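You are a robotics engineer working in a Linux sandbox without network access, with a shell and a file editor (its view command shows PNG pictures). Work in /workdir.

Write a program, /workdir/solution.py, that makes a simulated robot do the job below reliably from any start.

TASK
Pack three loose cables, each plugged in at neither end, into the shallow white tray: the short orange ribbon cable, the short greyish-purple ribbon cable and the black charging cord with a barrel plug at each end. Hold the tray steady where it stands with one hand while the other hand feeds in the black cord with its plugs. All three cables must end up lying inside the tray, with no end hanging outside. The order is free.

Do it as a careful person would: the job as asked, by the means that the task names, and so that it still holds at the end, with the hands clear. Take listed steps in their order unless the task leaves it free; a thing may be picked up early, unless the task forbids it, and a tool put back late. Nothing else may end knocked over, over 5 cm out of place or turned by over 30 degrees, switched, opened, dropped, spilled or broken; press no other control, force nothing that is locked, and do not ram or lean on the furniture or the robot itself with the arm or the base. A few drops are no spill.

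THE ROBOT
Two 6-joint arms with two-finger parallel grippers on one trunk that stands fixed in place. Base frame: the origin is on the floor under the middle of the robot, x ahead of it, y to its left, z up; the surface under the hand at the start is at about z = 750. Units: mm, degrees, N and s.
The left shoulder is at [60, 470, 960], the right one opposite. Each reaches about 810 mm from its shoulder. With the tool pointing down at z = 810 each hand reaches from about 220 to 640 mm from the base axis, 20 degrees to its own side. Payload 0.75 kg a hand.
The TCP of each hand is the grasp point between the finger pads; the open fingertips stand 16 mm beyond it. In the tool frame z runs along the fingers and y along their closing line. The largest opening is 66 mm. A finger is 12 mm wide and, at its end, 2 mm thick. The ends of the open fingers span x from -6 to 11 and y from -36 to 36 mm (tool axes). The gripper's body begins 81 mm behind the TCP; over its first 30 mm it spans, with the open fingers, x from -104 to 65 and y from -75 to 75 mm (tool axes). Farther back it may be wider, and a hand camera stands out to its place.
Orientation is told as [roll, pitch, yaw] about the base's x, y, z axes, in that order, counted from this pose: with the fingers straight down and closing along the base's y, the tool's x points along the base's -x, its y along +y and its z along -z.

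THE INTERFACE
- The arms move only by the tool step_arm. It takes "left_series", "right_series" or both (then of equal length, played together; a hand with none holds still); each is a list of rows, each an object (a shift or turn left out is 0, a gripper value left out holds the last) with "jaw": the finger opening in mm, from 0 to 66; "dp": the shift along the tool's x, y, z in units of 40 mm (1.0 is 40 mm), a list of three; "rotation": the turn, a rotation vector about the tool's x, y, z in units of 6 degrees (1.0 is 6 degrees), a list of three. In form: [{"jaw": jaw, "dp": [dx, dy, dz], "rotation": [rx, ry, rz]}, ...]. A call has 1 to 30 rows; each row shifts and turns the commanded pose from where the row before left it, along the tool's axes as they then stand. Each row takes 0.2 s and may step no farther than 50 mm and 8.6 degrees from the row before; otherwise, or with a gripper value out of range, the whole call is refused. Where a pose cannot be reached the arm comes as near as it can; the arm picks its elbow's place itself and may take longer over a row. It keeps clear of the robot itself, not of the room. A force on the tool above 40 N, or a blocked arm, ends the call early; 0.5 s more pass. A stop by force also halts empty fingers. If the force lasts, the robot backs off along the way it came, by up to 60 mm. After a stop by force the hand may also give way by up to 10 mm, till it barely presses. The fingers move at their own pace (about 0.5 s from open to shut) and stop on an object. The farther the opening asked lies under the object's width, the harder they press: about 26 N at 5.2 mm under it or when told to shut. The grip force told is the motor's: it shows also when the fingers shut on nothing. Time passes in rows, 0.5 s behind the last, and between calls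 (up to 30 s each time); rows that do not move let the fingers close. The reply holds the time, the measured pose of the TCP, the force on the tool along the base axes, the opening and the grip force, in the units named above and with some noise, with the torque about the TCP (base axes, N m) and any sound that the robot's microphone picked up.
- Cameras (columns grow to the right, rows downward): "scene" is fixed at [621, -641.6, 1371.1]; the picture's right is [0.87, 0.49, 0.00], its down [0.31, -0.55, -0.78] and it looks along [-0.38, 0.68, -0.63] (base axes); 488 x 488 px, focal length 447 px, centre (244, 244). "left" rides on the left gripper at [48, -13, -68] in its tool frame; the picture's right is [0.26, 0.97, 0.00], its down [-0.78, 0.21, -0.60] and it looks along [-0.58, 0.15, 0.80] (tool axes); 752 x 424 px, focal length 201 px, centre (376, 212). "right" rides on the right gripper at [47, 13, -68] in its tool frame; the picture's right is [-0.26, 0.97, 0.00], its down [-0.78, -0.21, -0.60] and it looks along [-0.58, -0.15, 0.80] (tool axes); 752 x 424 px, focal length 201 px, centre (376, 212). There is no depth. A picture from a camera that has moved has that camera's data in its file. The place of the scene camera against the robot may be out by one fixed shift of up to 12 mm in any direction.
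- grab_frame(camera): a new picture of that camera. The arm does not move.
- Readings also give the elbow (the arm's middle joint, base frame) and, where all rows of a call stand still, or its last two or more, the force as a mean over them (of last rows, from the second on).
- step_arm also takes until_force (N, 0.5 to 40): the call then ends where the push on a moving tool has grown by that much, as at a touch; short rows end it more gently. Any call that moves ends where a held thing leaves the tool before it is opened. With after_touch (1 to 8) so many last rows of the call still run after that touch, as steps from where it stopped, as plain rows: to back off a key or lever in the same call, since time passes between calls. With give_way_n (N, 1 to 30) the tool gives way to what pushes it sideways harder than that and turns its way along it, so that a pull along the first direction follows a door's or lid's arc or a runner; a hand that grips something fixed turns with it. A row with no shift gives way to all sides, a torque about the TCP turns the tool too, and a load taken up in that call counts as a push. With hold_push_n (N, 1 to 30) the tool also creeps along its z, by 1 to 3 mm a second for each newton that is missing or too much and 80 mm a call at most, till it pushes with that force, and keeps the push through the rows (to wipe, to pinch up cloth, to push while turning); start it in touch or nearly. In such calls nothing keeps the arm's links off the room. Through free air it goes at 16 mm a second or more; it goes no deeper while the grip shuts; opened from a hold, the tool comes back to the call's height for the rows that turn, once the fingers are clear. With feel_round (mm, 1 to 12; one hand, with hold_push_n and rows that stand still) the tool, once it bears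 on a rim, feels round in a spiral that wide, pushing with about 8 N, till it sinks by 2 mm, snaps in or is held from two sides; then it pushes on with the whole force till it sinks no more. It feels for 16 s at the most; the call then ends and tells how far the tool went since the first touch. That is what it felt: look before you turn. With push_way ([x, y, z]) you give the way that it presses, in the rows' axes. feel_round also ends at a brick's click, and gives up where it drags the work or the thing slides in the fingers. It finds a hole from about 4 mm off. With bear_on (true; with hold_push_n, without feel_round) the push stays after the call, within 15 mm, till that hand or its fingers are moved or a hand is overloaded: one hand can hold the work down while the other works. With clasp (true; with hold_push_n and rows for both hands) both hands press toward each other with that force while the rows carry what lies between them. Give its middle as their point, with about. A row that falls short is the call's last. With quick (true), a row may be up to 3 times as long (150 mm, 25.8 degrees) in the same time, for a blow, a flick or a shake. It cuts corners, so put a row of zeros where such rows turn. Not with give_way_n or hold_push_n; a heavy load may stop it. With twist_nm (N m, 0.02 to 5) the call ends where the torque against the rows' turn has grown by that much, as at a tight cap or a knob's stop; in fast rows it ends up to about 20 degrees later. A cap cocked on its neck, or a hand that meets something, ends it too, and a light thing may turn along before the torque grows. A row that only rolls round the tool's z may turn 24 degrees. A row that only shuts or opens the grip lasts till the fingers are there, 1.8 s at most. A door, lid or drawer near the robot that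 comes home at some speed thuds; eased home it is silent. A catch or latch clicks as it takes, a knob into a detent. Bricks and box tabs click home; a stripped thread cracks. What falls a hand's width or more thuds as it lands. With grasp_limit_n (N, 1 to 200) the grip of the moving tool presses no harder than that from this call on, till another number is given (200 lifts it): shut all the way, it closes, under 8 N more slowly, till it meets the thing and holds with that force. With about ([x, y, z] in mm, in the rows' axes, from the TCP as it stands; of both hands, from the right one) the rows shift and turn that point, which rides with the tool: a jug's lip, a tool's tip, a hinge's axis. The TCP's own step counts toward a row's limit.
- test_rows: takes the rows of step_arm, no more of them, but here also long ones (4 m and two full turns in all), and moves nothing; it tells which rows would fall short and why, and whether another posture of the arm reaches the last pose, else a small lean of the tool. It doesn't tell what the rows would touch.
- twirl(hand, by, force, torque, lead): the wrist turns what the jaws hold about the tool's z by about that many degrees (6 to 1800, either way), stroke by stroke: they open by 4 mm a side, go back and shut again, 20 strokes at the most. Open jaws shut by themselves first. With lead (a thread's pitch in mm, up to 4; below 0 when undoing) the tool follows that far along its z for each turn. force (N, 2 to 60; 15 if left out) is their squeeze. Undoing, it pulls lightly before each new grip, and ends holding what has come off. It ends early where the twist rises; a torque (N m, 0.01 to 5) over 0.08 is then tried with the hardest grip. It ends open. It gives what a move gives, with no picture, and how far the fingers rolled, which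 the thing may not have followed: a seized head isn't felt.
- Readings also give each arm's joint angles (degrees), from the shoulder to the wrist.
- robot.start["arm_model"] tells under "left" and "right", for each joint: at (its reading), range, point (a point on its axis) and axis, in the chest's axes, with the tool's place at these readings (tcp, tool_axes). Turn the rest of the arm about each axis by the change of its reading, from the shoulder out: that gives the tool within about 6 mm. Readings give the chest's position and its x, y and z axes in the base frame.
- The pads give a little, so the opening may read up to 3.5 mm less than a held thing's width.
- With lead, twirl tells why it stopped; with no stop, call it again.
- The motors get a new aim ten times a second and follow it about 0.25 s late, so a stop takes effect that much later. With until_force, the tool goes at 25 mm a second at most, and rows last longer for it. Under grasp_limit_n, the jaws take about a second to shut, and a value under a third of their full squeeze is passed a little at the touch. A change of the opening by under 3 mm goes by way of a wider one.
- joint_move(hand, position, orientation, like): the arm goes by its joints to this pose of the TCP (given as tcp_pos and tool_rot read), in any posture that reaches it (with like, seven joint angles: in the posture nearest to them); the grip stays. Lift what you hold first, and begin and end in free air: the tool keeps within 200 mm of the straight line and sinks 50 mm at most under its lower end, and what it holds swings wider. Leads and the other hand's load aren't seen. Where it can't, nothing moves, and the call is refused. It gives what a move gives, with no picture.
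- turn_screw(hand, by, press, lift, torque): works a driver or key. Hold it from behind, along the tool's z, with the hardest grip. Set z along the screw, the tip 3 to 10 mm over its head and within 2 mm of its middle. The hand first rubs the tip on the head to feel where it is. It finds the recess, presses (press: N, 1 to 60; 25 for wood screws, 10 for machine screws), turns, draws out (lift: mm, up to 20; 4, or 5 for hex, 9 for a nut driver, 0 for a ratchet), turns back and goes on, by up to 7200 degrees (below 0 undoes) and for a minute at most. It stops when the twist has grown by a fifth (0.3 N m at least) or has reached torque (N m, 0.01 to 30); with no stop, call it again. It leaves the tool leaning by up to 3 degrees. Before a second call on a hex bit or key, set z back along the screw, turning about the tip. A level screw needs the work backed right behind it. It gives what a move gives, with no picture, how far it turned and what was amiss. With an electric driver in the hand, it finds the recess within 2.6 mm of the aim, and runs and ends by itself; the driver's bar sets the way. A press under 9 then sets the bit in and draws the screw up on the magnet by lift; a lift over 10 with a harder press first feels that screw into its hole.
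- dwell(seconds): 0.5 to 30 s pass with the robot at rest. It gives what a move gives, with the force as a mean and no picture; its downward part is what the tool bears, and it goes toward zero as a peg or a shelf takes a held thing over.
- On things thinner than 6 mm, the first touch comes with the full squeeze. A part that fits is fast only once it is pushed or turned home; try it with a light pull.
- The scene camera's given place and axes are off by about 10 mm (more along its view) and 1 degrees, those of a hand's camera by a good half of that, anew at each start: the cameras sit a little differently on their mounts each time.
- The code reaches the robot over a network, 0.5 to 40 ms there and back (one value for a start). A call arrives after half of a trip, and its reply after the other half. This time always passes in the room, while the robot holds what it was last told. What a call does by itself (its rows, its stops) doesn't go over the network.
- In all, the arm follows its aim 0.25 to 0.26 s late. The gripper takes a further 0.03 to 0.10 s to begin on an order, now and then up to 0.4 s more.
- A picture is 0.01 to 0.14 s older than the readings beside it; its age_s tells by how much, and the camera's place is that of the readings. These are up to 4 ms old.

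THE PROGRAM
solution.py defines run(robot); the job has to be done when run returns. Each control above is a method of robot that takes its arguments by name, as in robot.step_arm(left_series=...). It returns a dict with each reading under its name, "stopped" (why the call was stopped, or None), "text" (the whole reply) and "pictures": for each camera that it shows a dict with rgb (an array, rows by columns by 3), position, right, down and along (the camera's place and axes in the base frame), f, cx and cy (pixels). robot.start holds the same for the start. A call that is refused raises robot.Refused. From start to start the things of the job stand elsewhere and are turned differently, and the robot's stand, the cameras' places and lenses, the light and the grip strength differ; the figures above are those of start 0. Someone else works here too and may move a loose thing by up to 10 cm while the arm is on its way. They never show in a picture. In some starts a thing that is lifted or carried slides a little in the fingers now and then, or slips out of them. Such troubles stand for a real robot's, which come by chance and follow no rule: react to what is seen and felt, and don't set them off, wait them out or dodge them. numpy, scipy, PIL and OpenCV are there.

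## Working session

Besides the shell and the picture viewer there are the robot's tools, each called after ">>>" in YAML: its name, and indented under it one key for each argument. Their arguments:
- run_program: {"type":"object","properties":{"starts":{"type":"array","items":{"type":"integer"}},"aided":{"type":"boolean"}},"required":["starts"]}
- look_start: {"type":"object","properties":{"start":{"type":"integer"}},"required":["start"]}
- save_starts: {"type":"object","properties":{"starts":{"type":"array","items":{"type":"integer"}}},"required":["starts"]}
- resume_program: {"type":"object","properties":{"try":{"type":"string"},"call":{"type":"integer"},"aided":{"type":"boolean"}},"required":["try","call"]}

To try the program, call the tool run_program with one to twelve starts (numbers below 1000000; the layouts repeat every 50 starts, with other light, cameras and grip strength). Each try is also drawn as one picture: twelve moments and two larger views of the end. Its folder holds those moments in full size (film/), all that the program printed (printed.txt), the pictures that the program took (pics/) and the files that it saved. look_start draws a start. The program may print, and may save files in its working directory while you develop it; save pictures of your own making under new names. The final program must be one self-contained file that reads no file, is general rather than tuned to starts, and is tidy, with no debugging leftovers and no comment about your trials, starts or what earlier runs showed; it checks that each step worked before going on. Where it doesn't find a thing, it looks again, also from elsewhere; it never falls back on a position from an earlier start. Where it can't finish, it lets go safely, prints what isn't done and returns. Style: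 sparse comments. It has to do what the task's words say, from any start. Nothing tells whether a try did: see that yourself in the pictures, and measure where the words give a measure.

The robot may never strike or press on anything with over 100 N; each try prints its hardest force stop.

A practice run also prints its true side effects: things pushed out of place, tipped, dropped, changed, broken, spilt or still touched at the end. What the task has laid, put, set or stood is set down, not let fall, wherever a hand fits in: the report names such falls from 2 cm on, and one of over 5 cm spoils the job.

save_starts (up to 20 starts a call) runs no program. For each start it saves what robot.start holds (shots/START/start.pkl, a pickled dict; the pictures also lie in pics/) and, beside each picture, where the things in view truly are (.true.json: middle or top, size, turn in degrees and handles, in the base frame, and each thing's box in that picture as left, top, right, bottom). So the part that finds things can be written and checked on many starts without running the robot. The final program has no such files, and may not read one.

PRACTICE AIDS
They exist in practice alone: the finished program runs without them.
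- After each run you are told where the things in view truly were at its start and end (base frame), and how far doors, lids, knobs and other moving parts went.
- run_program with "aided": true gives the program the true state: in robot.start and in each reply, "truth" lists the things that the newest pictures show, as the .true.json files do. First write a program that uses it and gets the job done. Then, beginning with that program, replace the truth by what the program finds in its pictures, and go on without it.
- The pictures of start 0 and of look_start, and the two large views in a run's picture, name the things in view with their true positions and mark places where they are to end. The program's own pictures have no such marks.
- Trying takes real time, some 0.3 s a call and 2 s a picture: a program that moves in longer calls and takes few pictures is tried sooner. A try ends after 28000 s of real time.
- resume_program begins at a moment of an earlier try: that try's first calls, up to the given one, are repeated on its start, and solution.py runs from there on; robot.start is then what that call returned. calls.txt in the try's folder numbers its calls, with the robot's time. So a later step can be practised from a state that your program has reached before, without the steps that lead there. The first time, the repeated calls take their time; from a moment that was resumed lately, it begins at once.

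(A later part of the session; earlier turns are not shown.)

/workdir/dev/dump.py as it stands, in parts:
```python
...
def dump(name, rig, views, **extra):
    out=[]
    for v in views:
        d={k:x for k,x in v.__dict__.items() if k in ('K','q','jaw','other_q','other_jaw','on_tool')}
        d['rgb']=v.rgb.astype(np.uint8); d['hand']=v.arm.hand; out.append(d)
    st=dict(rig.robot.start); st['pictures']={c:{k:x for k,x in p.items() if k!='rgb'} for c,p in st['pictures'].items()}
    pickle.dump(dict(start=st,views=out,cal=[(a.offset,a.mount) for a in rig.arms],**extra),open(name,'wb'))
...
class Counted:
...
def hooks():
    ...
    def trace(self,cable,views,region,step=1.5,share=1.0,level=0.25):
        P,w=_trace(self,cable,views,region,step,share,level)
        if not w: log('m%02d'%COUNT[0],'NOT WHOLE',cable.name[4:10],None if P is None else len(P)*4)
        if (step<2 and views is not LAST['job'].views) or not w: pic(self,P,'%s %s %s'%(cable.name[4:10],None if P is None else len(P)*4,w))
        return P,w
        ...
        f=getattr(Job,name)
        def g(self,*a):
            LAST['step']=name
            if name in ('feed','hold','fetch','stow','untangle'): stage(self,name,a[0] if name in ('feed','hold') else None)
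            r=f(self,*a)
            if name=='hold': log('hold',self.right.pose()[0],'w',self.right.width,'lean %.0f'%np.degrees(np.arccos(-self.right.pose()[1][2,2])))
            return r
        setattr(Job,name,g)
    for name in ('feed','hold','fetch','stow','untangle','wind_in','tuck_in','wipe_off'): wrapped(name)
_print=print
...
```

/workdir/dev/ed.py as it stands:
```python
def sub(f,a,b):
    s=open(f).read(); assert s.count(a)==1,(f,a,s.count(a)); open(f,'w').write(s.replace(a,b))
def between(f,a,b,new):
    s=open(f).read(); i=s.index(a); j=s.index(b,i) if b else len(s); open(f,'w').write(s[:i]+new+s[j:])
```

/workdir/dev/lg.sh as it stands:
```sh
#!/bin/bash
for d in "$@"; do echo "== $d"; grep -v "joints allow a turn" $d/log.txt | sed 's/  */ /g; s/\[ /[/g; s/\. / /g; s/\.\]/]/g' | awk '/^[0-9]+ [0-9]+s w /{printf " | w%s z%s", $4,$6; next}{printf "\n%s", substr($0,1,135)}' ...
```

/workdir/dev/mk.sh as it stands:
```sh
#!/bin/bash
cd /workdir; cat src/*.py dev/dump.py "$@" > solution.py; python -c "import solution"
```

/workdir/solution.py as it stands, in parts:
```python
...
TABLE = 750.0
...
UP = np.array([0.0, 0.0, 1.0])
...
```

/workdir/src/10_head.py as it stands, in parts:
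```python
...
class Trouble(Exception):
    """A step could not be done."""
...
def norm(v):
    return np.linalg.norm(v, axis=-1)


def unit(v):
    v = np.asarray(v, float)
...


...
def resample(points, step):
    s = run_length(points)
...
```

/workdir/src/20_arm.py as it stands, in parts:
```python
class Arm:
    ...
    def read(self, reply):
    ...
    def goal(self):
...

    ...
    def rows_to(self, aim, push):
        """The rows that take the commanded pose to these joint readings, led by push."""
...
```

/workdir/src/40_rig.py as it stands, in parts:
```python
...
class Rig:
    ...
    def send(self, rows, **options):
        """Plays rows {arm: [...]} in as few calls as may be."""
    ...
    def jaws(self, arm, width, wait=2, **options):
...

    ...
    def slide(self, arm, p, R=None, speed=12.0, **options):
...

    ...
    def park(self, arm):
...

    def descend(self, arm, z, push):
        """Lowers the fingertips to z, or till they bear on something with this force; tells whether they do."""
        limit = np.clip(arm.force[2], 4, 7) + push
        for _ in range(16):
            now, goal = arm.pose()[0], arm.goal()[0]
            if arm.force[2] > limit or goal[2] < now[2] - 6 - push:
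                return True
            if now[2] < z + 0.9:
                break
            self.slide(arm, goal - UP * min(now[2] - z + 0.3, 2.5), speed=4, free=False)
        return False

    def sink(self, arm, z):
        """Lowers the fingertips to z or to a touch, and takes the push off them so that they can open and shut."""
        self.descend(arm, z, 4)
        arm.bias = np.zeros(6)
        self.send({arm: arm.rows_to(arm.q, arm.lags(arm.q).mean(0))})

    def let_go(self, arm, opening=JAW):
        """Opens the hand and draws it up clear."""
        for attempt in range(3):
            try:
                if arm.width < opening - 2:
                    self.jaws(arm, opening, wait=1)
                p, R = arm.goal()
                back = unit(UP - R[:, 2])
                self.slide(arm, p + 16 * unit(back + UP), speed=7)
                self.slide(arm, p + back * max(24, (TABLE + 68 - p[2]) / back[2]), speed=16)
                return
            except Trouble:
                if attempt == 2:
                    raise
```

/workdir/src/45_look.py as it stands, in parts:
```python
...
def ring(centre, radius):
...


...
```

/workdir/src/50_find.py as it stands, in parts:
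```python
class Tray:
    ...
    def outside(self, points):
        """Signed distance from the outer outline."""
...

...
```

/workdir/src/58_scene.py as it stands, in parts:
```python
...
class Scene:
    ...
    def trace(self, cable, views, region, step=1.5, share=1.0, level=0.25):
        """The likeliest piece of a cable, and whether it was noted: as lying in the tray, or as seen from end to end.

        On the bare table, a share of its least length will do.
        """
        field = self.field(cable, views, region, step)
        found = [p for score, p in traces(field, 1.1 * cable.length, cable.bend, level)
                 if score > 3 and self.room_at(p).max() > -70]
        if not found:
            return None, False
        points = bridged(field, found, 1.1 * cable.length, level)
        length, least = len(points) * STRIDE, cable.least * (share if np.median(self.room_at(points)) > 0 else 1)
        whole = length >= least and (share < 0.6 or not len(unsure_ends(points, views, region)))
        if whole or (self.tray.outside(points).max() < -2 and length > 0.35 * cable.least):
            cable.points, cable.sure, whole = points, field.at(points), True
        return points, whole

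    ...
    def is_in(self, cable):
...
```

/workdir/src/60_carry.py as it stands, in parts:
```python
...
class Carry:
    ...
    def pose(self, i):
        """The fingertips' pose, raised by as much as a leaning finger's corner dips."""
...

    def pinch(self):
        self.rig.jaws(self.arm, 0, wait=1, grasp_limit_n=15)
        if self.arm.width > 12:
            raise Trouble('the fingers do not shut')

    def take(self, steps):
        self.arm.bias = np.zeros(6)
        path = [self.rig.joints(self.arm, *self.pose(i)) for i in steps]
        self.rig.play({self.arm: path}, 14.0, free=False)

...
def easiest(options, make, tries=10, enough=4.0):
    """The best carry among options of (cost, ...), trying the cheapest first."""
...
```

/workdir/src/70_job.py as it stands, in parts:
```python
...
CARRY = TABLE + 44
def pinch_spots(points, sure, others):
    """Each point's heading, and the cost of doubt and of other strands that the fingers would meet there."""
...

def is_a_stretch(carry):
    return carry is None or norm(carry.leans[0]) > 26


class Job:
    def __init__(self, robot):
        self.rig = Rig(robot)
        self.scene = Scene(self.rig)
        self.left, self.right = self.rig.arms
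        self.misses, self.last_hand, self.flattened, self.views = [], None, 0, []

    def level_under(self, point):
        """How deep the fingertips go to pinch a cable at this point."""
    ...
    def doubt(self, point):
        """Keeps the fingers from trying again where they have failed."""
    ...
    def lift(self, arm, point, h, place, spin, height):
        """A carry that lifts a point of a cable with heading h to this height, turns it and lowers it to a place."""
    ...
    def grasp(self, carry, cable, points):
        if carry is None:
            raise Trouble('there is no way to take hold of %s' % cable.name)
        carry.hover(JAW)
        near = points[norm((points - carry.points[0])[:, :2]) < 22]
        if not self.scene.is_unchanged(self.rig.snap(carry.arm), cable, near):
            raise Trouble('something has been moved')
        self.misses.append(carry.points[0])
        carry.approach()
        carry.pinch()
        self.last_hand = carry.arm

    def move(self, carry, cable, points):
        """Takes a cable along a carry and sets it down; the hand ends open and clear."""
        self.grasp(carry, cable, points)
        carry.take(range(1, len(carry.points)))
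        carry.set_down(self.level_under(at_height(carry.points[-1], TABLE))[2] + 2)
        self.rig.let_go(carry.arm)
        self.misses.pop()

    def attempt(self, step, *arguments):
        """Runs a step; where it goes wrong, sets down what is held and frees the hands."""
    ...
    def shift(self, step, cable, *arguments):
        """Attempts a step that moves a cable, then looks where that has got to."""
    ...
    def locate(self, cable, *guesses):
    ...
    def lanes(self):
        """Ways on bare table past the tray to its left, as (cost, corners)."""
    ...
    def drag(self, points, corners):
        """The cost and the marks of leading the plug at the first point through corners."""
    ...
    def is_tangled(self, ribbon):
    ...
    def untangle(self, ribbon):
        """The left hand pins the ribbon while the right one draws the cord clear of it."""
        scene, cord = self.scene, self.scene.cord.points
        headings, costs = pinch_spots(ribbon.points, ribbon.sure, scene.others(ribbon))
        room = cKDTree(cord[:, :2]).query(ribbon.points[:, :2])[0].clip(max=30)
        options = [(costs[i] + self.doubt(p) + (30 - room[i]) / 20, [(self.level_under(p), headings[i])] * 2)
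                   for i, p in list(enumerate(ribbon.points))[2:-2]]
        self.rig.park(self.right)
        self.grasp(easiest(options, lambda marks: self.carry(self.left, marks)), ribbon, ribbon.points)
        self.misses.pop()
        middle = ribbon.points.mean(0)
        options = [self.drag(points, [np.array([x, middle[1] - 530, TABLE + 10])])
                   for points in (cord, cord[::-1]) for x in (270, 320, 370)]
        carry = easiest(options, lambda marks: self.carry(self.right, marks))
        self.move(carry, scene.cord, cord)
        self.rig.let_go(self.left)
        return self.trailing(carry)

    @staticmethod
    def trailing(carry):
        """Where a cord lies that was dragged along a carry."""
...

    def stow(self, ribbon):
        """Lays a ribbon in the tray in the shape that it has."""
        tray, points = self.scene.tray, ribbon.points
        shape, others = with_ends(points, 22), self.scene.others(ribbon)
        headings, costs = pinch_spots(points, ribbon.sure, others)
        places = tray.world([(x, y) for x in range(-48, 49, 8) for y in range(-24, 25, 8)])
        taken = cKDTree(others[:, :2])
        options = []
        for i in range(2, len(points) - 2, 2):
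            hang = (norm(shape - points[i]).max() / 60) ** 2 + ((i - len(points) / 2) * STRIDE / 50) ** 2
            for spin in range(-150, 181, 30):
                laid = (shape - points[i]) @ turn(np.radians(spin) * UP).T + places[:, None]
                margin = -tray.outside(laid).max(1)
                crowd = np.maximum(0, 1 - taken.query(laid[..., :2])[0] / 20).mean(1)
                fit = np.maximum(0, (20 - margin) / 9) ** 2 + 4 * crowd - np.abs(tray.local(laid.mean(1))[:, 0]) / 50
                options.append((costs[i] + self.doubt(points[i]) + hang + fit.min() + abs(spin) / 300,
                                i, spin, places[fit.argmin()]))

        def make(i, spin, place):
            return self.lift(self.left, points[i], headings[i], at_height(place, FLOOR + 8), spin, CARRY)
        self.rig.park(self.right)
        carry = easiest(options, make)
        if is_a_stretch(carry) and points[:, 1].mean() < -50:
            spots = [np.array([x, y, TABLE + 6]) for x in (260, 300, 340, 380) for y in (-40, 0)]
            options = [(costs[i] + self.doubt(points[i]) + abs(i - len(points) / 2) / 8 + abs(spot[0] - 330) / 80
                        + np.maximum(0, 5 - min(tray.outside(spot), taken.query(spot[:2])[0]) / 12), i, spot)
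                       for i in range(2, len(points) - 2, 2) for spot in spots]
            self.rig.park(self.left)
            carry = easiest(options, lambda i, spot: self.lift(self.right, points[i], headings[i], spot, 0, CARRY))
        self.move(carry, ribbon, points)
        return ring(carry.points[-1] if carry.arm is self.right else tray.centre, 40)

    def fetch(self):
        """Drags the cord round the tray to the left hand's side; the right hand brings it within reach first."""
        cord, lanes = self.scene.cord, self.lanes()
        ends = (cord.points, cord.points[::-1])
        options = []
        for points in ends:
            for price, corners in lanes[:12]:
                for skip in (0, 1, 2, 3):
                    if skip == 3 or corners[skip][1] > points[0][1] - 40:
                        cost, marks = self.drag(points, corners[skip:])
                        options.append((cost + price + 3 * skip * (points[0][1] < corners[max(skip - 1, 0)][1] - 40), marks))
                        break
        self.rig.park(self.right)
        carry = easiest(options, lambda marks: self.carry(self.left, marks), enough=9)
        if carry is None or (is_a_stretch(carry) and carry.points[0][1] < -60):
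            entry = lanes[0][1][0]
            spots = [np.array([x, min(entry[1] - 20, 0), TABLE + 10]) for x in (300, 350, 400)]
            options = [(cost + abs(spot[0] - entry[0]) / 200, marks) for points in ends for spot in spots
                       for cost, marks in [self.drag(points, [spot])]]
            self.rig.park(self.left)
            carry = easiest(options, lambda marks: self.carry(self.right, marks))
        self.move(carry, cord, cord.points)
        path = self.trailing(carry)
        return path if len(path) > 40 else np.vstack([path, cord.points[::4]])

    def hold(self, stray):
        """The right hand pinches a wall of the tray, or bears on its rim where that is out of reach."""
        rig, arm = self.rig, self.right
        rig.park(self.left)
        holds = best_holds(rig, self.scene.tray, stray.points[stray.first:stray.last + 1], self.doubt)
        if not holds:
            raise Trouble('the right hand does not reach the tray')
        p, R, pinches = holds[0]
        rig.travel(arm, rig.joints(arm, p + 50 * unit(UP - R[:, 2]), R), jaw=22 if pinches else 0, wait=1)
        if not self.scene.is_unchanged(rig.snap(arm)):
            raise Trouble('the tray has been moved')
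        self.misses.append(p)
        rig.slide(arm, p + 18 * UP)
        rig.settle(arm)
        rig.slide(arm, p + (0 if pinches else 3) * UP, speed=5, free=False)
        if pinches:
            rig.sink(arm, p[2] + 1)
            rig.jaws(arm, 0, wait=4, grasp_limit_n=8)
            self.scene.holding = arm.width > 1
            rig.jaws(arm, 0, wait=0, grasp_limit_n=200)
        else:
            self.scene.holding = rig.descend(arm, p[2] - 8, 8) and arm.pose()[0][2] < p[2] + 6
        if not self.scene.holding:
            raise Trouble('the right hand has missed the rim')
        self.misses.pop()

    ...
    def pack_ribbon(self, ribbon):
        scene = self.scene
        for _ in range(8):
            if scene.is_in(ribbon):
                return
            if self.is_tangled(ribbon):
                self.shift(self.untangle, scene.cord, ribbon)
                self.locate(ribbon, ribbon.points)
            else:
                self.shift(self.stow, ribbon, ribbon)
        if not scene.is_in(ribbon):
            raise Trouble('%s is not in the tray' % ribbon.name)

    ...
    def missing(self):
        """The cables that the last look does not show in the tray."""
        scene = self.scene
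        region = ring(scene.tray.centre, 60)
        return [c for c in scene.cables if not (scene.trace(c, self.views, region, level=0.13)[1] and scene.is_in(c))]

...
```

```bash
cd /workdir; python - <<'E'
exec(open('dev/ed.py').read())
F='src/40_rig.py'
between(F,"    def descend(self","    def let_go(self",'''    def descend(self, arm, z, push):
        """Lowers the fingertips to z, or till they stall with about this force beyond the friction; tells which."""
        for _ in range(16):
            before = arm.pose()[0][2]
            if before < z + 0.9:
                break
            self.slide(arm, arm.goal()[0] - UP * min(before - z + 0.7, 2.5), speed=4, free=False)
            now = arm.pose()[0][2]
            if arm.force[2] > (5.5 if before - now < 0.5 else 10) + push or arm.goal()[0][2] < now - 9 - push:
                return True
        return False

    def sink(self, arm, z):
        """Lowers the fingertips to z or to a touch, where the push is taken off so that they can open and shut."""
        if self.descend(arm, z, 1):
            self.send({arm: arm.rows_to(arm.q, 0.8 * arm.push)})

''')
F='src/60_carry.py'
between(F,"    def pinch(self)","    def take(self",'''    def pinch(self, least):
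        self.rig.jaws(self.arm, 0, wait=1, grasp_limit_n=15)
        if not least <= self.arm.width < 12:
            raise Trouble('the fingers have missed their grip')

''')
F='src/58_scene.py'
sub(F,"if score > 3 and","if score > 12 * level and")
F='src/70_job.py'
sub(F,"        carry.pinch()\n        self.last_hand = carry.arm","        carry.pinch(0.8 if cable is self.scene.cord else -1)\n        self.last_hand = carry.arm")
sub(F,"TABLE))[2] + 2)","TABLE))[2] + 5)")
sub(F,"        return [c for c in scene.cables if not (scene.trace(c, self.views, region, level=0.13)[1] and scene.is_in(c))]",
"""        shown = [scene.trace(c, self.views, region, level=0.25 if c is scene.cord else 0.16)[1] for c in scene.cables]
        return [c for c, seen in zip(scene.cables, shown) if not (seen and scene.is_in(c))]""")
between(F,"def is_a_stretch","class Job",'''def dragged(points, path):
    """Where a limp cord lies after its nearer end has been led along a path."""
    chain = resample(min(points, points[::-1], key=lambda p: norm(p[0] - path[0])), 12)
    for chain[0] in resample(path, 12):
        for a, b in zip(chain[:-1], chain[1:]):
            b += unit(a - b) * max(0, norm(a - b) - 12)
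    return chain


''')
sub(F,"    for chain[0] in resample(path, 12):\n","    for head in resample(path, 12):\n        chain[0] = head\n")
sub(F,"""        self.misses.pop()
        middle =""","""        self.misses.pop()
        self.rig.jaws(self.left, 0, wait=0, grasp_limit_n=200)
        middle =""")
between(F,"        return self.trailing(carry)\n\n    @static","    def stow(self","""        return dragged(cord, carry.points)

""")
between(F,"        carry = easiest(options, make)\n        if is_a_stretch","    def fetch(self",'''        self.move(easiest(options, make), ribbon, points)
        return ring(tray.centre, 40)

    def is_far(self, point):
        return norm((point - self.left.shoulder)[:2]) > 650

    def hand_over(self, ribbon):
        """The right hand lays a ribbon within the left hand's reach."""
        points, others = ribbon.points, self.scene.others(ribbon)
        headings, costs = pinch_spots(points, ribbon.sure, others)
        options = []
        for spot in (np.array([x, y, TABLE + 10]) for x in (260, 300, 340, 380) for y in (-70, -30, 10)):
            room = min(self.scene.tray.outside(spot), norm((others - spot)[:, :2]).min())
            price = max(0, 80 - room) / 12 + abs(spot[0] - 330) / 80 + abs(spot[1]) / 80
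            options += [(price + costs[i] + self.doubt(points[i]) + abs(i - len(points) / 2) / 8, i, spot)
                        for i in range(2, len(points) - 2, 2)]
        self.rig.park(self.left)
        carry = easiest(options, lambda i, spot: self.lift(self.right, points[i], headings[i], spot, 0, CARRY))
        self.move(carry, ribbon, points)
        return ring(carry.points[-1], 40)

''')
between(F,"        options = []\n        for points in ends:\n            for price","    def hold(self",'''        options = []
        for points in ends:
            for price, corners in [] if self.is_far(points[0]) else lanes[:12]:
                skip = next((k for k in range(3) if corners[k][1] > points[0][1] - 40), 3)
                cost, marks = self.drag(points, corners[skip:])
                options.append((cost + price, marks))
        self.rig.park(self.right)
        carry = easiest(options, lambda marks: self.carry(self.left, marks), enough=9)
        if carry is None:
            entry = lanes[0][1][0]
            spots = [np.array([x, min(entry[1] - 20, 0), TABLE + 10]) for x in (300, 350, 400)]
            options = [(cost + abs(spot[0] - entry[0]) / 200, marks) for points in ends for spot in spots
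                       for cost, marks in [self.drag(points, [spot])]]
            self.rig.park(self.left)
            carry = easiest(options, lambda marks: self.carry(self.right, marks))
        self.move(carry, cord, cord.points)
        return dragged(cord.points, carry.points)

''')
sub(F,'''            if self.is_tangled(ribbon):
                self.shift(self.untangle''','''            if self.is_far(ribbon.points.mean(0)):
                tangled = self.is_tangled(ribbon)
                self.shift(self.hand_over, ribbon, ribbon)
                if tangled:
                    self.locate(scene.cord, scene.cord.points)
            elif self.is_tangled(ribbon):
                self.shift(self.untangle''')
sub(F,"rig.descend(arm, p[2] - 8, 8)","rig.descend(arm, p[2] - 8, 7)")
sub('dev/dump.py',"'wind_in','tuck_in','wipe_off'): wrapped","'wind_in','tuck_in','wipe_off','hand_over'): wrapped")
E
dev/mk.sh; grep -n "trailing\|stretch" src/*.py; sed -n '/def fetch(self)/,/def hold(/p' src/70_job.py
```

```text
    def fetch(self):
        """Drags the cord round the tray to the left hand's side; the right hand brings it within reach first."""
        cord, lanes = self.scene.cord, self.lanes()
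        ends = (cord.points, cord.points[::-1])
        options = []
        for points in ends:
            for price, corners in [] if self.is_far(points[0]) else lanes[:12]:
                skip = next((k for k in range(3) if corners[k][1] > points[0][1] - 40), 3)
                cost, marks = self.drag(points, corners[skip:])
                options.append((cost + price, marks))
        self.rig.park(self.right)
        carry = easiest(options, lambda marks: self.carry(self.left, marks), enough=9)
        if carry is None:
            entry = lanes[0][1][0]
            spots = [np.array([x, min(entry[1] - 20, 0), TABLE + 10]) for x in (300, 350, 400)]
            options = [(cost + abs(spot[0] - entry[0]) / 200, marks) for points in ends for spot in spots
                       for cost, marks in [self.drag(points, [spot])]]
            self.rig.park(self.left)
            carry = easiest(options, lambda marks: self.carry(self.right, marks))
        self.move(carry, cord, cord.points)
        return dragged(cord.points, carry.points)

    def hold(self, stray):
```

```bash
cd /workdir; python - <<'E'
exec(open('dev/ed.py').read())
F='src/70_job.py'
between(F,"            entry = lanes[0][1][0]","            self.rig.park(self.left)\n            carry = easiest(options, lambda marks","""            entry = lanes[0][1][0]
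            routes = [[np.array([x, min(entry[1] - 20, 0), TABLE + 10])] for x in (300, 350, 400)]
            routes += [[corners[0], corners[0] * [1, 0, 1] + [0, 30, 0]] for _, corners in lanes[:3] if entry[1] < 0]
            options = [(cost + abs(route[-1][0] - entry[0]) / 200, marks) for points in ends for route in routes
                       if not self.is_far(route[-1]) for cost, marks in [self.drag(points, route)]]
""")
E
dev/mk.sh
```

```text
(no output)
```

>>> run_program:
  starts: [7,5,6,8,9,10]
  aided: true

```text
start 7: the program ran to its end; ended at 1023 s after 432 calls; force stops 0; side effects: none; picture: runs/017_start7/film.png
truly, at the start (base frame, mm): rainbow jumper ribbon middle [380.0, -50.0, 760.0]; cube tray middle [280.0, 164.0, 760.0], turned -161.0 degrees; purple jumper ribbon middle [369.0, 337.0, 754.0]; barrel plug middle [435.0, -91.0, 753.0], turned -53.0 degrees; barrel plug middle [331.0, -173.0, 753.0], turned 114.0 degrees; rainbow ribbon connector middle [361.0, -79.0, 752.0], turned -90.0 degrees; spare power lead middle [363.0, -102.0, 753.0]; rainbow ribbon plug middle [360.0, -27.0, 752.0], turned -179.0 degrees; purple ribbon connector middle [353.0, 307.0, 754.0], turned -90.0 degrees; mini screwdriver middle [560.0, -19.0, 756.0], turned -106.0 degrees; white jumper ribbon middle [498.0, 258.0, 771.0]; near silicone mat middle [568.0, -37.0, 752.0], turned -88.0 degrees; navy ribbon plug middle [503.0, 311.0, 768.0], turned -89.0 degrees; small blue cube middle [600.0, -39.0, 772.0], turned -113.0 degrees; violet ribbon plug middle [510.0, 306.0, 768.0], turned -89.0 degrees; white ribbon connector middle [496.0, 183.0, 753.0], turned -85.0 degrees
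truly, at the end (base frame, mm): rainbow jumper ribbon middle [301.0, 157.0, 763.0]; cube tray middle [278.0, 153.0, 760.0], turned -162.0 degrees; purple jumper ribbon middle [251.0, 138.0, 759.0]; barrel plug middle [305.0, 140.0, 758.0], turned -166.0 degrees; barrel plug middle [293.0, 115.0, 758.0], turned -25.0 degrees; navy ribbon plug middle [503.0, 311.0, 768.0], turned -89.0 degrees; violet ribbon plug middle [510.0, 306.0, 768.0], turned -89.0 degrees; white ribbon plug middle [521.0, 309.0, 768.0], turned -89.0 degrees; white jumper ribbon middle [498.0, 258.0, 771.0]; grey jumper wire middle [564.0, 328.0, 792.0]; load resistor middle [542.0, 311.0, 768.0], turned -89.0 degrees; short capacitor middle [542.0, 303.0, 768.0], turned -89.0 degrees; controller board middle [546.0, 342.0, 760.0], turned 91.0 degrees; medium capacitor middle [552.0, 310.0, 769.0], turned -89.0 degrees; number pad zero key middle [551.0, 463.0, 768.0], slid to -0.0 (shut 0.0, open 1.0); number pad delete key middle [559.0, 446.0, 768.0], slid to -0.0 (shut 0.0, open 1.0)
truly, parts that move: laptop right key slides from 0 (shut) to 1 (open) mm: -0 at the start, -0 to -0 on the way, -0 at the end; number pad zero key slides from 0 (shut) to 1 (open) mm: -0 at the start, -0 to -0 on the way, -0 at the end; laptop down key slides from 0 (shut) to 1 (open) mm: -0 at the start, -0 to -0 on the way, -0 at the end; number pad delete key slides from 0 (shut) to 1 (open) mm: -0 at the start, -0 to -0 on the way, -0 at the end; number pad send key slides from 0 (shut) to 1 (open) mm: -0 at the start, -0 to -0 on the way, -0 at the end; number pad three key slides from 0 (shut) to 1 (open) mm: -0 at the start, -0 to -0 on the way, -0 at the end; laptop space key slides from 0 (shut) to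 1 (open) mm: -0 at the start, -0 to -0 on the way, -0 at the end; laptop end key slides from 0 (shut) to 1 (open) mm: -0 at the start, -0 to -0 on the way, -0 at the end
Setback: the fingers have missed their grip
All three cables lie in the tray.

start 5: the program ran to its end; ended at 762 s after 321 calls; force stops 0; side effects: none; picture: runs/017_start5/film.png
truly, at the start (base frame, mm): rainbow jumper ribbon middle [362.0, -15.0, 763.0]; cube tray middle [334.0, 153.0, 760.0], turned -40.0 degrees; purple jumper ribbon middle [369.0, 387.0, 754.0]; barrel plug middle [448.0, 5.0, 753.0], turned -5.0 degrees; barrel plug middle [292.0, -145.0, 753.0], turned 94.0 degrees; white ribbon connector middle [496.0, 234.0, 753.0], turned -85.0 degrees; white jumper ribbon middle [498.0, 309.0, 771.0]; spare power lead middle [371.0, -123.0, 753.0]; rainbow ribbon connector middle [360.0, -29.0, 751.0], turned -91.0 degrees; purple ribbon connector middle [353.0, 357.0, 754.0], turned -90.0 degrees; rainbow ribbon plug middle [360.0, 23.0, 751.0], turned 148.0 degrees; navy ribbon plug middle [503.0, 361.0, 768.0], turned -89.0 degrees; violet ribbon plug middle [510.0, 356.0, 768.0], turned -89.0 degrees; white ribbon plug middle [521.0, 359.0, 768.0], turned -89.0 degrees; purple ribbon plug middle [353.0, 413.0, 754.0], turned 180.0 degrees; short capacitor middle [542.0, 353.0, 768.0], turned -89.0 degrees
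truly, at the end (base frame, mm): rainbow jumper ribbon middle [303.0, 85.0, 763.0]; cube tray middle [318.0, 118.0, 760.0], turned -44.0 degrees; purple jumper ribbon middle [363.0, 91.0, 763.0]; barrel plug middle [263.0, 143.0, 757.0], turned 117.0 degrees; barrel plug middle [323.0, 124.0, 757.0], turned -65.0 degrees; navy ribbon plug middle [503.0, 361.0, 768.0], turned -89.0 degrees; white jumper ribbon middle [498.0, 309.0, 771.0]; white ribbon plug middle [521.0, 359.0, 768.0], turned -89.0 degrees; short capacitor middle [542.0, 353.0, 768.0], turned -89.0 degrees; grey jumper wire middle [564.0, 378.0, 792.0]; medium capacitor middle [552.0, 361.0, 769.0], turned -89.0 degrees; wired breadboard middle [541.0, 338.0, 756.0], turned -89.0 degrees; controller board middle [546.0, 392.0, 760.0], turned 91.0 degrees; white ribbon connector middle [496.0, 234.0, 753.0], turned -85.0 degrees; navy jumper ribbon middle [580.0, 359.0, 792.0]; tall capacitor middle [579.0, 354.0, 774.0], turned -89.0 degrees
truly, parts that move: number pad send key slides from 0 (shut) to 1 (open) mm: -0 at the start, -0 to -0 on the way, -0 at the end; number pad delete key slides from 0 (shut) to 1 (open) mm: -0 at the start, -0 to -0 on the way, -0 at the end; laptop space key slides from 0 (shut) to 1 (open) mm: -0 at the start, -0 to -0 on the way, -0 at the end; laptop down key slides from 0 (shut) to 1 (open) mm: -0 at the start, -0 to -0 on the way, -0 at the end; laptop ctrl key slides from 0 (shut) to 1 (open) mm: -0 at the start, -0 to -0 on the way, -0 at the end; number pad zero key slides from 0 (shut) to 1 (open) mm: -0 at the start, -0 to -0 on the way, -0 at the end; laptop end key slides from 0 (shut) to 1 (open) mm: -0 at the start, -0 to -0 on the way, -0 at the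 end; laptop enter key slides from 0 (shut) to 1 (open) mm: -0 at the start, -0 to -0 on the way, -0 at the end
Setback: the orange ribbon hangs on the fingers
Setback: the orange ribbon hangs on the fingers
All three cables lie in the tray.

start 6: the program ran to its end; ended at 1034 s after 437 calls; force stops 0; side effects: none; picture: runs/017_start6/film.png
truly, at the start (base frame, mm): rainbow jumper ribbon middle [346.0, -66.0, 756.0]; cube tray middle [257.0, 141.0, 760.0], turned 95.0 degrees; purple jumper ribbon middle [369.0, 337.0, 754.0]; barrel plug middle [447.0, -89.0, 753.0], turned 66.0 degrees; barrel plug middle [258.0, -219.0, 753.0], turned -49.0 degrees; white ribbon connector middle [496.0, 183.0, 753.0], turned -85.0 degrees; white jumper ribbon middle [498.0, 258.0, 771.0]; purple ribbon connector middle [353.0, 307.0, 754.0], turned -90.0 degrees; spare power lead middle [314.0, -146.0, 753.0]; rainbow ribbon connector middle [360.0, -79.0, 751.0], turned -90.0 degrees; rainbow ribbon plug middle [360.0, -27.0, 751.0], turned 179.0 degrees; navy ribbon plug middle [503.0, 311.0, 768.0], turned -89.0 degrees; violet ribbon plug middle [510.0, 306.0, 768.0], turned -89.0 degrees; white ribbon plug middle [521.0, 309.0, 768.0], turned -89.0 degrees; short capacitor middle [542.0, 303.0, 768.0], turned -89.0 degrees; wired breadboard middle [541.0, 288.0, 756.0], turned -89.0 degrees
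truly, at the end (base frame, mm): rainbow jumper ribbon middle [237.0, 147.0, 759.0]; cube tray middle [258.0, 132.0, 760.0], turned 94.0 degrees; purple jumper ribbon middle [255.0, 84.0, 758.0]; barrel plug middle [283.0, 136.0, 758.0], turned -63.0 degrees; barrel plug middle [253.0, 134.0, 760.0], turned -2.0 degrees; navy ribbon plug middle [503.0, 311.0, 768.0], turned -89.0 degrees; white ribbon plug middle [521.0, 309.0, 768.0], turned -89.0 degrees; white jumper ribbon middle [498.0, 258.0, 771.0]; grey jumper wire middle [564.0, 328.0, 792.0]; controller board middle [546.0, 342.0, 760.0], turned 91.0 degrees; number pad zero key middle [551.0, 463.0, 768.0], slid to -0.0 (shut 0.0, open 1.0); number pad delete key middle [559.0, 446.0, 768.0], slid to -0.0 (shut 0.0, open 1.0); rainbow ribbon plug middle [256.0, 183.0, 756.0], turned 155.0 degrees; number pad send key middle [567.0, 430.0, 768.0], slid to -0.0 (shut 0.0, open 1.0); wired breadboard middle [541.0, 288.0, 756.0], turned -89.0 degrees; navy jumper ribbon middle [580.0, 309.0, 792.0]
truly, parts that move: laptop right key slides from 0 (shut) to 1 (open) mm: -0 at the start, -0 to -0 on the way, -0 at the end; laptop space key slides from 0 (shut) to 1 (open) mm: -0 at the start, -0 to -0 on the way, -0 at the end; laptop caps key slides from 0 (shut) to 1 (open) mm: -0 at the start, -0 to -0 on the way, -0 at the end; laptop enter key slides from 0 (shut) to 1 (open) mm: -0 at the start, -0 to -0 on the way, -0 at the end; laptop backspace key slides from 0 (shut) to 1 (open) mm: -0 at the start, -0 to -0 on the way, -0 at the end; laptop lid turns from 0 (shut) to 130 (open) degrees: 106 at the start, 106 to 106 on the way, 106 at the end; laptop alt key slides from 0 (shut) to 1 (open) mm: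 -0 at the start, -0 to -0 on the way, -0 at the end; laptop fn key slides from 0 (shut) to 1 (open) mm: -0 at the start, -0 to -0 on the way, -0 at the end
Setback: stopped in row 3 (left hand): the held thing left the tool; the commanded pose is now the measured one
Setback: there is no way to take hold of the black cord
Setback: there is no way to take hold of the black cord
Setback: there is no way to take hold of the black cord
Setback: there is no way to take hold of the black cord
Setback: there is no way to take hold of the black cord
Setback: there is no way to take hold of the black cord
Setback: the fingers have missed their grip
Setback: there is no way to take hold of the black cord
Setback: there is no way to take hold of the black cord
Setback: there is no way to take hold of the black cord
All three cables lie in the tray.

start 8: the program ran to its end; ended at 1107 s after 480 calls; force stops 2, the hardest at 40 N; side effects: cube tray was pushed out of place; picture: runs/017_start8/film.png
truly, at the start (base frame, mm): rainbow jumper ribbon middle [396.0, -66.0, 756.0]; cube tray middle [327.0, 147.0, 760.0], turned -54.0 degrees; purple jumper ribbon middle [419.0, 337.0, 754.0]; barrel plug middle [438.0, -217.0, 753.0], turned -22.0 degrees; barrel plug middle [293.0, -252.0, 753.0], turned -49.0 degrees; spare power lead middle [300.0, -165.0, 753.0]; rainbow ribbon connector middle [410.0, -79.0, 751.0], turned -90.0 degrees; rainbow ribbon plug middle [410.0, -27.0, 751.0], turned 179.0 degrees; purple ribbon connector middle [403.0, 307.0, 754.0], turned -90.0 degrees; purple ribbon plug middle [403.0, 363.0, 754.0], turned 180.0 degrees; white jumper ribbon middle [548.0, 259.0, 771.0]; white ribbon connector middle [546.0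, 184.0, 753.0], turned -85.0 degrees; mini screwdriver middle [610.0, -19.0, 756.0], turned -106.0 degrees; near silicone mat middle [618.0, -37.0, 752.0], turned -88.0 degrees; navy ribbon plug middle [553.0, 311.0, 768.0], turned -89.0 degrees; small blue cube middle [650.0, -39.0, 772.0], turned -113.0 degrees
truly, at the end (base frame, mm): rainbow jumper ribbon middle [377.0, 512.0, 766.0]; cube tray middle [401.0, 514.0, 765.0], turned -64.0 degrees; purple jumper ribbon middle [372.0, 517.0, 772.0]; barrel plug middle [412.0, 455.0, 764.0], turned -54.0 degrees; barrel plug middle [392.0, 492.0, 765.0], turned -143.0 degrees; spare power lead middle [397.0, 478.0, 768.0]; purple ribbon connector middle [387.0, 496.0, 766.0], turned -92.0 degrees; purple ribbon plug middle [401.0, 514.0, 765.0], turned -31.0 degrees; rainbow ribbon plug middle [428.0, 528.0, 760.0], turned 63.0 degrees; navy ribbon plug middle [553.0, 311.0, 768.0], turned -89.0 degrees; white jumper ribbon middle [548.0, 259.0, 771.0]; white ribbon plug middle [571.0, 309.0, 768.0], turned -89.0 degrees; short capacitor middle [592.0, 303.0, 768.0], turned -89.0 degrees; grey jumper wire middle [614.0, 328.0, 792.0]; controller board middle [596.0, 342.0, 760.0], turned 91.0 degrees; medium capacitor middle [602.0, 311.0, 769.0], turned -89.0 degrees
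truly, parts that move: laptop left key slides from 0 (shut) to 1 (open) mm: -0 at the start, -0 to -0 on the way, -0 at the end; laptop down key slides from 0 (shut) to 1 (open) mm: -0 at the start, -0 to -0 on the way, -0 at the end; laptop right key slides from 0 (shut) to 1 (open) mm: -0 at the start, -0 to -0 on the way, -0 at the end; number pad zero key slides from 0 (shut) to 1 (open) mm: -0 at the start, -0 to -0 on the way, -0 at the end; number pad delete key slides from 0 (shut) to 1 (open) mm: -0 at the start, -0 to -0 on the way, -0 at the end; laptop k key slides from 0 (shut) to 1 (open) mm: -0 at the start, -0 to -0 on the way, -0 at the end; laptop dot key slides from 0 (shut) to 1 (open) mm: -0 at the start, -0 to -0 on the way, -0 at the end; laptop u key slides from 0 (shut) to 1 (open) mm: -0 at the start, -0 to -0 on the way, -0 at the end
Setback: stopped in row 1 (left hand): the force on the tool passed its limit at 40 N (the readings are from after the stop); the commanded pose is now the measured one
Setback: the black cord is not in sight
Setback: the tray has been moved
The cables are not all packed: the tray is not in sight

start 9: the program ran to its end; ended at 852 s after 386 calls; force stops 0; side effects: none; picture: runs/017_start9/film.png
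truly, at the start (base frame, mm): rainbow jumper ribbon middle [382.0, -65.0, 756.0]; cube tray middle [377.0, 123.0, 760.0], turned -113.0 degrees; purple jumper ribbon middle [369.0, 337.0, 754.0]; barrel plug middle [409.0, -209.0, 753.0], turned -22.0 degrees; barrel plug middle [382.0, -342.0, 753.0], turned 75.0 degrees; rainbow ribbon connector middle [364.0, -79.0, 754.0], turned -89.0 degrees; rainbow ribbon plug middle [362.0, -27.0, 754.0], turned -178.0 degrees; purple ribbon connector middle [353.0, 307.0, 754.0], turned -90.0 degrees; white ribbon connector middle [496.0, 183.0, 753.0], turned -85.0 degrees; white jumper ribbon middle [498.0, 258.0, 771.0]; spare power lead middle [320.0, -295.0, 753.0]; purple ribbon plug middle [353.0, 363.0, 754.0], turned 180.0 degrees; navy ribbon plug middle [503.0, 311.0, 768.0], turned -89.0 degrees; white ribbon plug middle [521.0, 309.0, 768.0], turned -89.0 degrees; short capacitor middle [542.0, 303.0, 768.0], turned -89.0 degrees; wired breadboard middle [541.0, 288.0, 756.0], turned -89.0 degrees
truly, at the end (base frame, mm): rainbow jumper ribbon middle [352.0, 90.0, 760.0]; cube tray middle [377.0, 126.0, 760.0], turned -112.0 degrees; purple jumper ribbon middle [393.0, 141.0, 758.0]; barrel plug middle [378.0, 76.0, 758.0], turned -96.0 degrees; barrel plug middle [367.0, 108.0, 758.0], turned 42.0 degrees; navy ribbon plug middle [503.0, 311.0, 768.0], turned -89.0 degrees; violet ribbon plug middle [510.0, 306.0, 768.0], turned -89.0 degrees; white ribbon plug middle [521.0, 309.0, 768.0], turned -89.0 degrees; white jumper ribbon middle [498.0, 258.0, 771.0]; grey jumper wire middle [564.0, 328.0, 792.0]; short capacitor middle [542.0, 303.0, 768.0], turned -89.0 degrees; medium capacitor middle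 [552.0, 310.0, 769.0], turned -89.0 degrees; controller board middle [546.0, 342.0, 760.0], turned 91.0 degrees; purple ribbon plug middle [403.0, 167.0, 763.0], turned 9.0 degrees; laptop right key middle [540.0, 484.0, 768.0], slid to -0.0 (shut 0.0, open 1.0); wired breadboard middle [541.0, 288.0, 756.0], turned -89.0 degrees
truly, parts that move: laptop space key slides from 0 (shut) to 1 (open) mm: -0 at the start, -0 to -0 on the way, -0 at the end; laptop left key slides from 0 (shut) to 1 (open) mm: -0 at the start, -0 to -0 on the way, -0 at the end; laptop down key slides from 0 (shut) to 1 (open) mm: -0 at the start, -0 to -0 on the way, -0 at the end; laptop right key slides from 0 (shut) to 1 (open) mm: -0 at the start, -0 to -0 on the way, -0 at the end; laptop up key slides from 0 (shut) to 1 (open) mm: -0 at the start, -0 to -0 on the way, -0 at the end; number pad zero key slides from 0 (shut) to 1 (open) mm: -0 at the start, -0 to -0 on the way, -0 at the end; laptop end key slides from 0 (shut) to 1 (open) mm: -0 at the start, -0 to -0 on the way, -0 at the end; number pad delete key slides from 0 (shut) to 1 (open) mm: -0 at the start, -0 to -0 on the way, -0 at the end
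Setback: there is no way to take hold of the black cord
Setback: the fingers have missed their grip
All three cables lie in the tray.

start 10: the program ran to its end; ended at 634 s after 284 calls; force stops 0; side effects: none; picture: runs/017_start10/film.png
truly, at the start (base frame, mm): rainbow jumper ribbon middle [396.0, -16.0, 756.0]; cube tray middle [333.0, 151.0, 760.0], turned 6.0 degrees; purple jumper ribbon middle [419.0, 387.0, 754.0]; barrel plug middle [485.0, -168.0, 753.0], turned 177.0 degrees; barrel plug middle [389.0, -306.0, 753.0], turned 144.0 degrees; rainbow ribbon connector middle [410.0, -29.0, 751.0], turned -90.0 degrees; spare power lead middle [524.0, -277.0, 753.0]; rainbow ribbon plug middle [410.0, 23.0, 751.0], turned 179.0 degrees; mini screwdriver middle [610.0, 31.0, 756.0], turned -106.0 degrees; white ribbon connector middle [546.0, 233.0, 753.0], turned -85.0 degrees; near silicone mat middle [618.0, 13.0, 752.0], turned -88.0 degrees; white jumper ribbon middle [548.0, 308.0, 771.0]; small blue cube middle [650.0, 11.0, 772.0], turned -113.0 degrees
truly, at the end (base frame, mm): rainbow jumper ribbon middle [356.0, 180.0, 760.0]; cube tray middle [323.0, 182.0, 760.0], turned 26.0 degrees; purple jumper ribbon middle [284.0, 165.0, 759.0]; barrel plug middle [276.0, 163.0, 758.0], turned 162.0 degrees; barrel plug middle [297.0, 179.0, 757.0], turned -156.0 degrees; rainbow ribbon plug middle [316.0, 192.0, 757.0], turned 68.0 degrees; rainbow ribbon connector middle [372.0, 193.0, 756.0], turned -5.0 degrees; spare power lead middle [334.0, 181.0, 763.0]; navy ribbon plug middle [553.0, 361.0, 768.0], turned -89.0 degrees; white jumper ribbon middle [548.0, 308.0, 771.0]; purple ribbon plug middle [255.0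, 170.0, 758.0], turned -141.0 degrees; white ribbon plug middle [571.0, 359.0, 768.0], turned -89.0 degrees; short capacitor middle [592.0, 352.0, 768.0], turned -89.0 degrees; purple ribbon connector middle [281.0, 134.0, 758.0], turned -64.0 degrees; grey jumper wire middle [614.0, 378.0, 792.0]; white ribbon connector middle [546.0, 233.0, 753.0], turned -85.0 degrees
truly, parts that move: number pad zero key slides from 0 (shut) to 1 (open) mm: -0 at the start, -0 to -0 on the way, -0 at the end; number pad delete key slides from 0 (shut) to 1 (open) mm: -0 at the start, -0 to -0 on the way, -0 at the end; laptop space key slides from 0 (shut) to 1 (open) mm: -0 at the start, -0 to -0 on the way, -0 at the end; number pad send key slides from 0 (shut) to 1 (open) mm: -0 at the start, -0 to -0 on the way, -0 at the end; laptop end key slides from 0 (shut) to 1 (open) mm: -0 at the start, -0 to -0 on the way, -0 at the end; laptop ctrl key slides from 0 (shut) to 1 (open) mm: -0 at the start, -0 to -0 on the way, -0 at the end; laptop shift key slides from 0 (shut) to 1 (open) mm: -0 at the start, -0 to -0 on the way, -0 at the end; laptop caps key slides from 0 (shut) to 1 (open) mm: -0 at the start, -0 to -0 on the way, -0 at the end
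Setback: the right hand has missed the rim
All three cables lie in the tray.
```

```bash
cd /workdir; wc -l src/*.py; ls runs | tail -20; dev/lg.sh runs/017*8 2>/dev/null | head -80
```

```text
   80 src/10_head.py
  136 src/20_arm.py
   56 src/25_shape.py
  188 src/30_view.py
  236 src/40_rig.py
   92 src/45_look.py
  108 src/50_find.py
  159 src/55_trace.py
  172 src/58_scene.py
   65 src/60_carry.py
   51 src/65_hold.py
  439 src/70_job.py
   13 src/90_run.py
 1795 total
012_start0
012_start28
013_start0
013_start28
014_start0
014_start28
015_start1
015_start19
015_start2
015_start7
016_start2
016_start3
016_start4
016_start7
017_start10
017_start5
017_start6
017_start7
017_start8
017_start9
== runs/017_start8

26 70s stow purple l cost 0.0 [444.7 335.6 750 ] [379.6 122.6] yaw 270 +0 [0 0] [0 0] | w0.0 z1.2
48 108s stow orange l cost 2.9 [383.8 -59.4 750 ] [303 185.5] yaw 227 -60 [0 21] [0 0] | w0.0 z3.1
71 157s m01 NOT WHOLE orange None
78 176s hand_over orange r cost 0.0 [444.7 -96.4 750 ] [340 -30] yaw 10 +0 [0 0] [0 0] | w0.7 z0.9
101 224s stow orange l cost 0.3 [310.2 -21 750 ] [325.8 181.9] yaw 143 +180 [0 7] [0 0] | w1.7 z0.4
129 287s fetch black r cost 0.4 [438.3 -215.7 750 ] [400 0] yaw -23 +123 [0 0] [0 -7] | w5.6 z2.0
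154 337s fetch black l cost 1.7 [400.3 3.6 750 ] [360 651.5] yaw 102 -12 [-7 7] [0 0] | w5.4 z1.3
191 423s hold [356.2 70 766.6] w 1.8 lean 55
191 423s wind_in black l cost 9.4 [396.9 245.8 750 ] [329.7 167.6] yaw -89 +276 [0 7] [-7 28] | w5.7 z1.2
220 483s m07 black 0..60/118 e182 tray [333.8 146.3] 127
220 483s wind_in black l cost 4.3 [332.8 405.8 750 ] [328.8 122.7] yaw 270 +258 [0 0] [0 28] | w5.7 z1.0
245 536s m08 black 29..40/93 e12 tray [334.2 145.6] 127
245 536s tuck_in black l cost 1.4 [257.5 192.6 770.8] [293.2 165.5] yaw 39 +0 [0 7] [0 7] | w1.8 z-0.7
267 579s m09 no stray tray [333.8 146.3] 127
280 613s m10 black 0..3/89 e8 tray [319.9 126.5] 119
287 636s hold [295.9 60.3 766.7] w 2.1 lean 55
287 636s tuck_in black l cost 18.0 [362.4 61 764.5] [345.1 91.8] yaw 353 +0 [14 35] [21 21] | w7.7 z2.0
312 683s m11 orange 28..38/39 e13 tray [320.2 127.5] 120
312 683s tuck_in orange l cost 0.3 [317.4 120.7 780 ] [317.4 120.7] yaw 70 +0 [0 7] [0 7] | w0.0 z-0.2
322 702s Setback: stopped in row 1 (left hand): the force on the tool passed its limit at 40 N (the readings are from after the stop); 
324 705s TEXT stops so far: 2, the hardest at 40 N
325 707s TEXT stops so far: 2, the hardest at 40 N
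326 710s TEXT stops so far: 2, the hardest at 40 N
328 714s TEXT stops so far: 2, the hardest at 40 N
330 717s TEXT stops so far: 2, the hardest at 40 N
332 720s TEXT stops so far: 2, the hardest at 40 N
333 720s m12 black 0..5/38 e7 tray [323.6 131.9] 118
333 720s tuck_in black l cost 14.3 [348.5 69.4 760 ] [337.2 90.1] yaw 313 +0 [-7 42] [0 21]
334 729s TEXT stops so far: 2, the hardest at 40 N
336 731s TEXT stops so far: 2, the hardest at 40 N
337 732s TEXT stops so far: 2, the hardest at 40 N
338 734s TEXT stops so far: 2, the hardest at 40 N
339 735s TEXT stops so far: 2, the hardest at 40 N
340 736s TEXT stops so far: 2, the hardest at 40 N
341 737s TEXT stops so far: 2, the hardest at 40 N | w5.2 z2.1
342 740s TEXT stops so far: 2, the hardest at 40 N
343 741s TEXT stops so far: 2, the hardest at 40 N
344 742s TEXT stops so far: 2, the hardest at 40 N
345 743s TEXT stops so far: 2, the hardest at 40 N
346 744s TEXT stops so far: 2, the hardest at 40 N
347 745s TEXT stops so far: 2, the hardest at 40 N
348 747s TEXT stops so far: 2, the hardest at 40 N
349 749s TEXT stops so far: 2, the hardest at 40 N
350 750s TEXT stops so far: 2, the hardest at 40 N
351 754s TEXT stops so far: 2, the hardest at 40 N
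353 761s TEXT stops so far: 2, the hardest at 40 N
354 764s TEXT stops so far: 2, the hardest at 40 N
356 770s TEXT stops so far: 2, the hardest at 40 N
357 774s TEXT stops so far: 2, the hardest at 40 N
359 778s TEXT stops so far: 2, the hardest at 40 N
360 778s m13 no stray tray [327.3 125.3] 119
361 786s TEXT stops so far: 2, the hardest at 40 N
362 788s TEXT stops so far: 2, the hardest at 40 N
363 789s TEXT stops so far: 2, the hardest at 40 N
364 794s TEXT stops so far: 2, the hardest at 40 N
365 797s TEXT stops so far: 2, the hardest at 40 N
367 804s TEXT stops so far: 2, the hardest at 40 N
368 806s TEXT stops so far: 2, the hardest at 40 N
370 809s TEXT stops so far: 2, the hardest at 40 N
```

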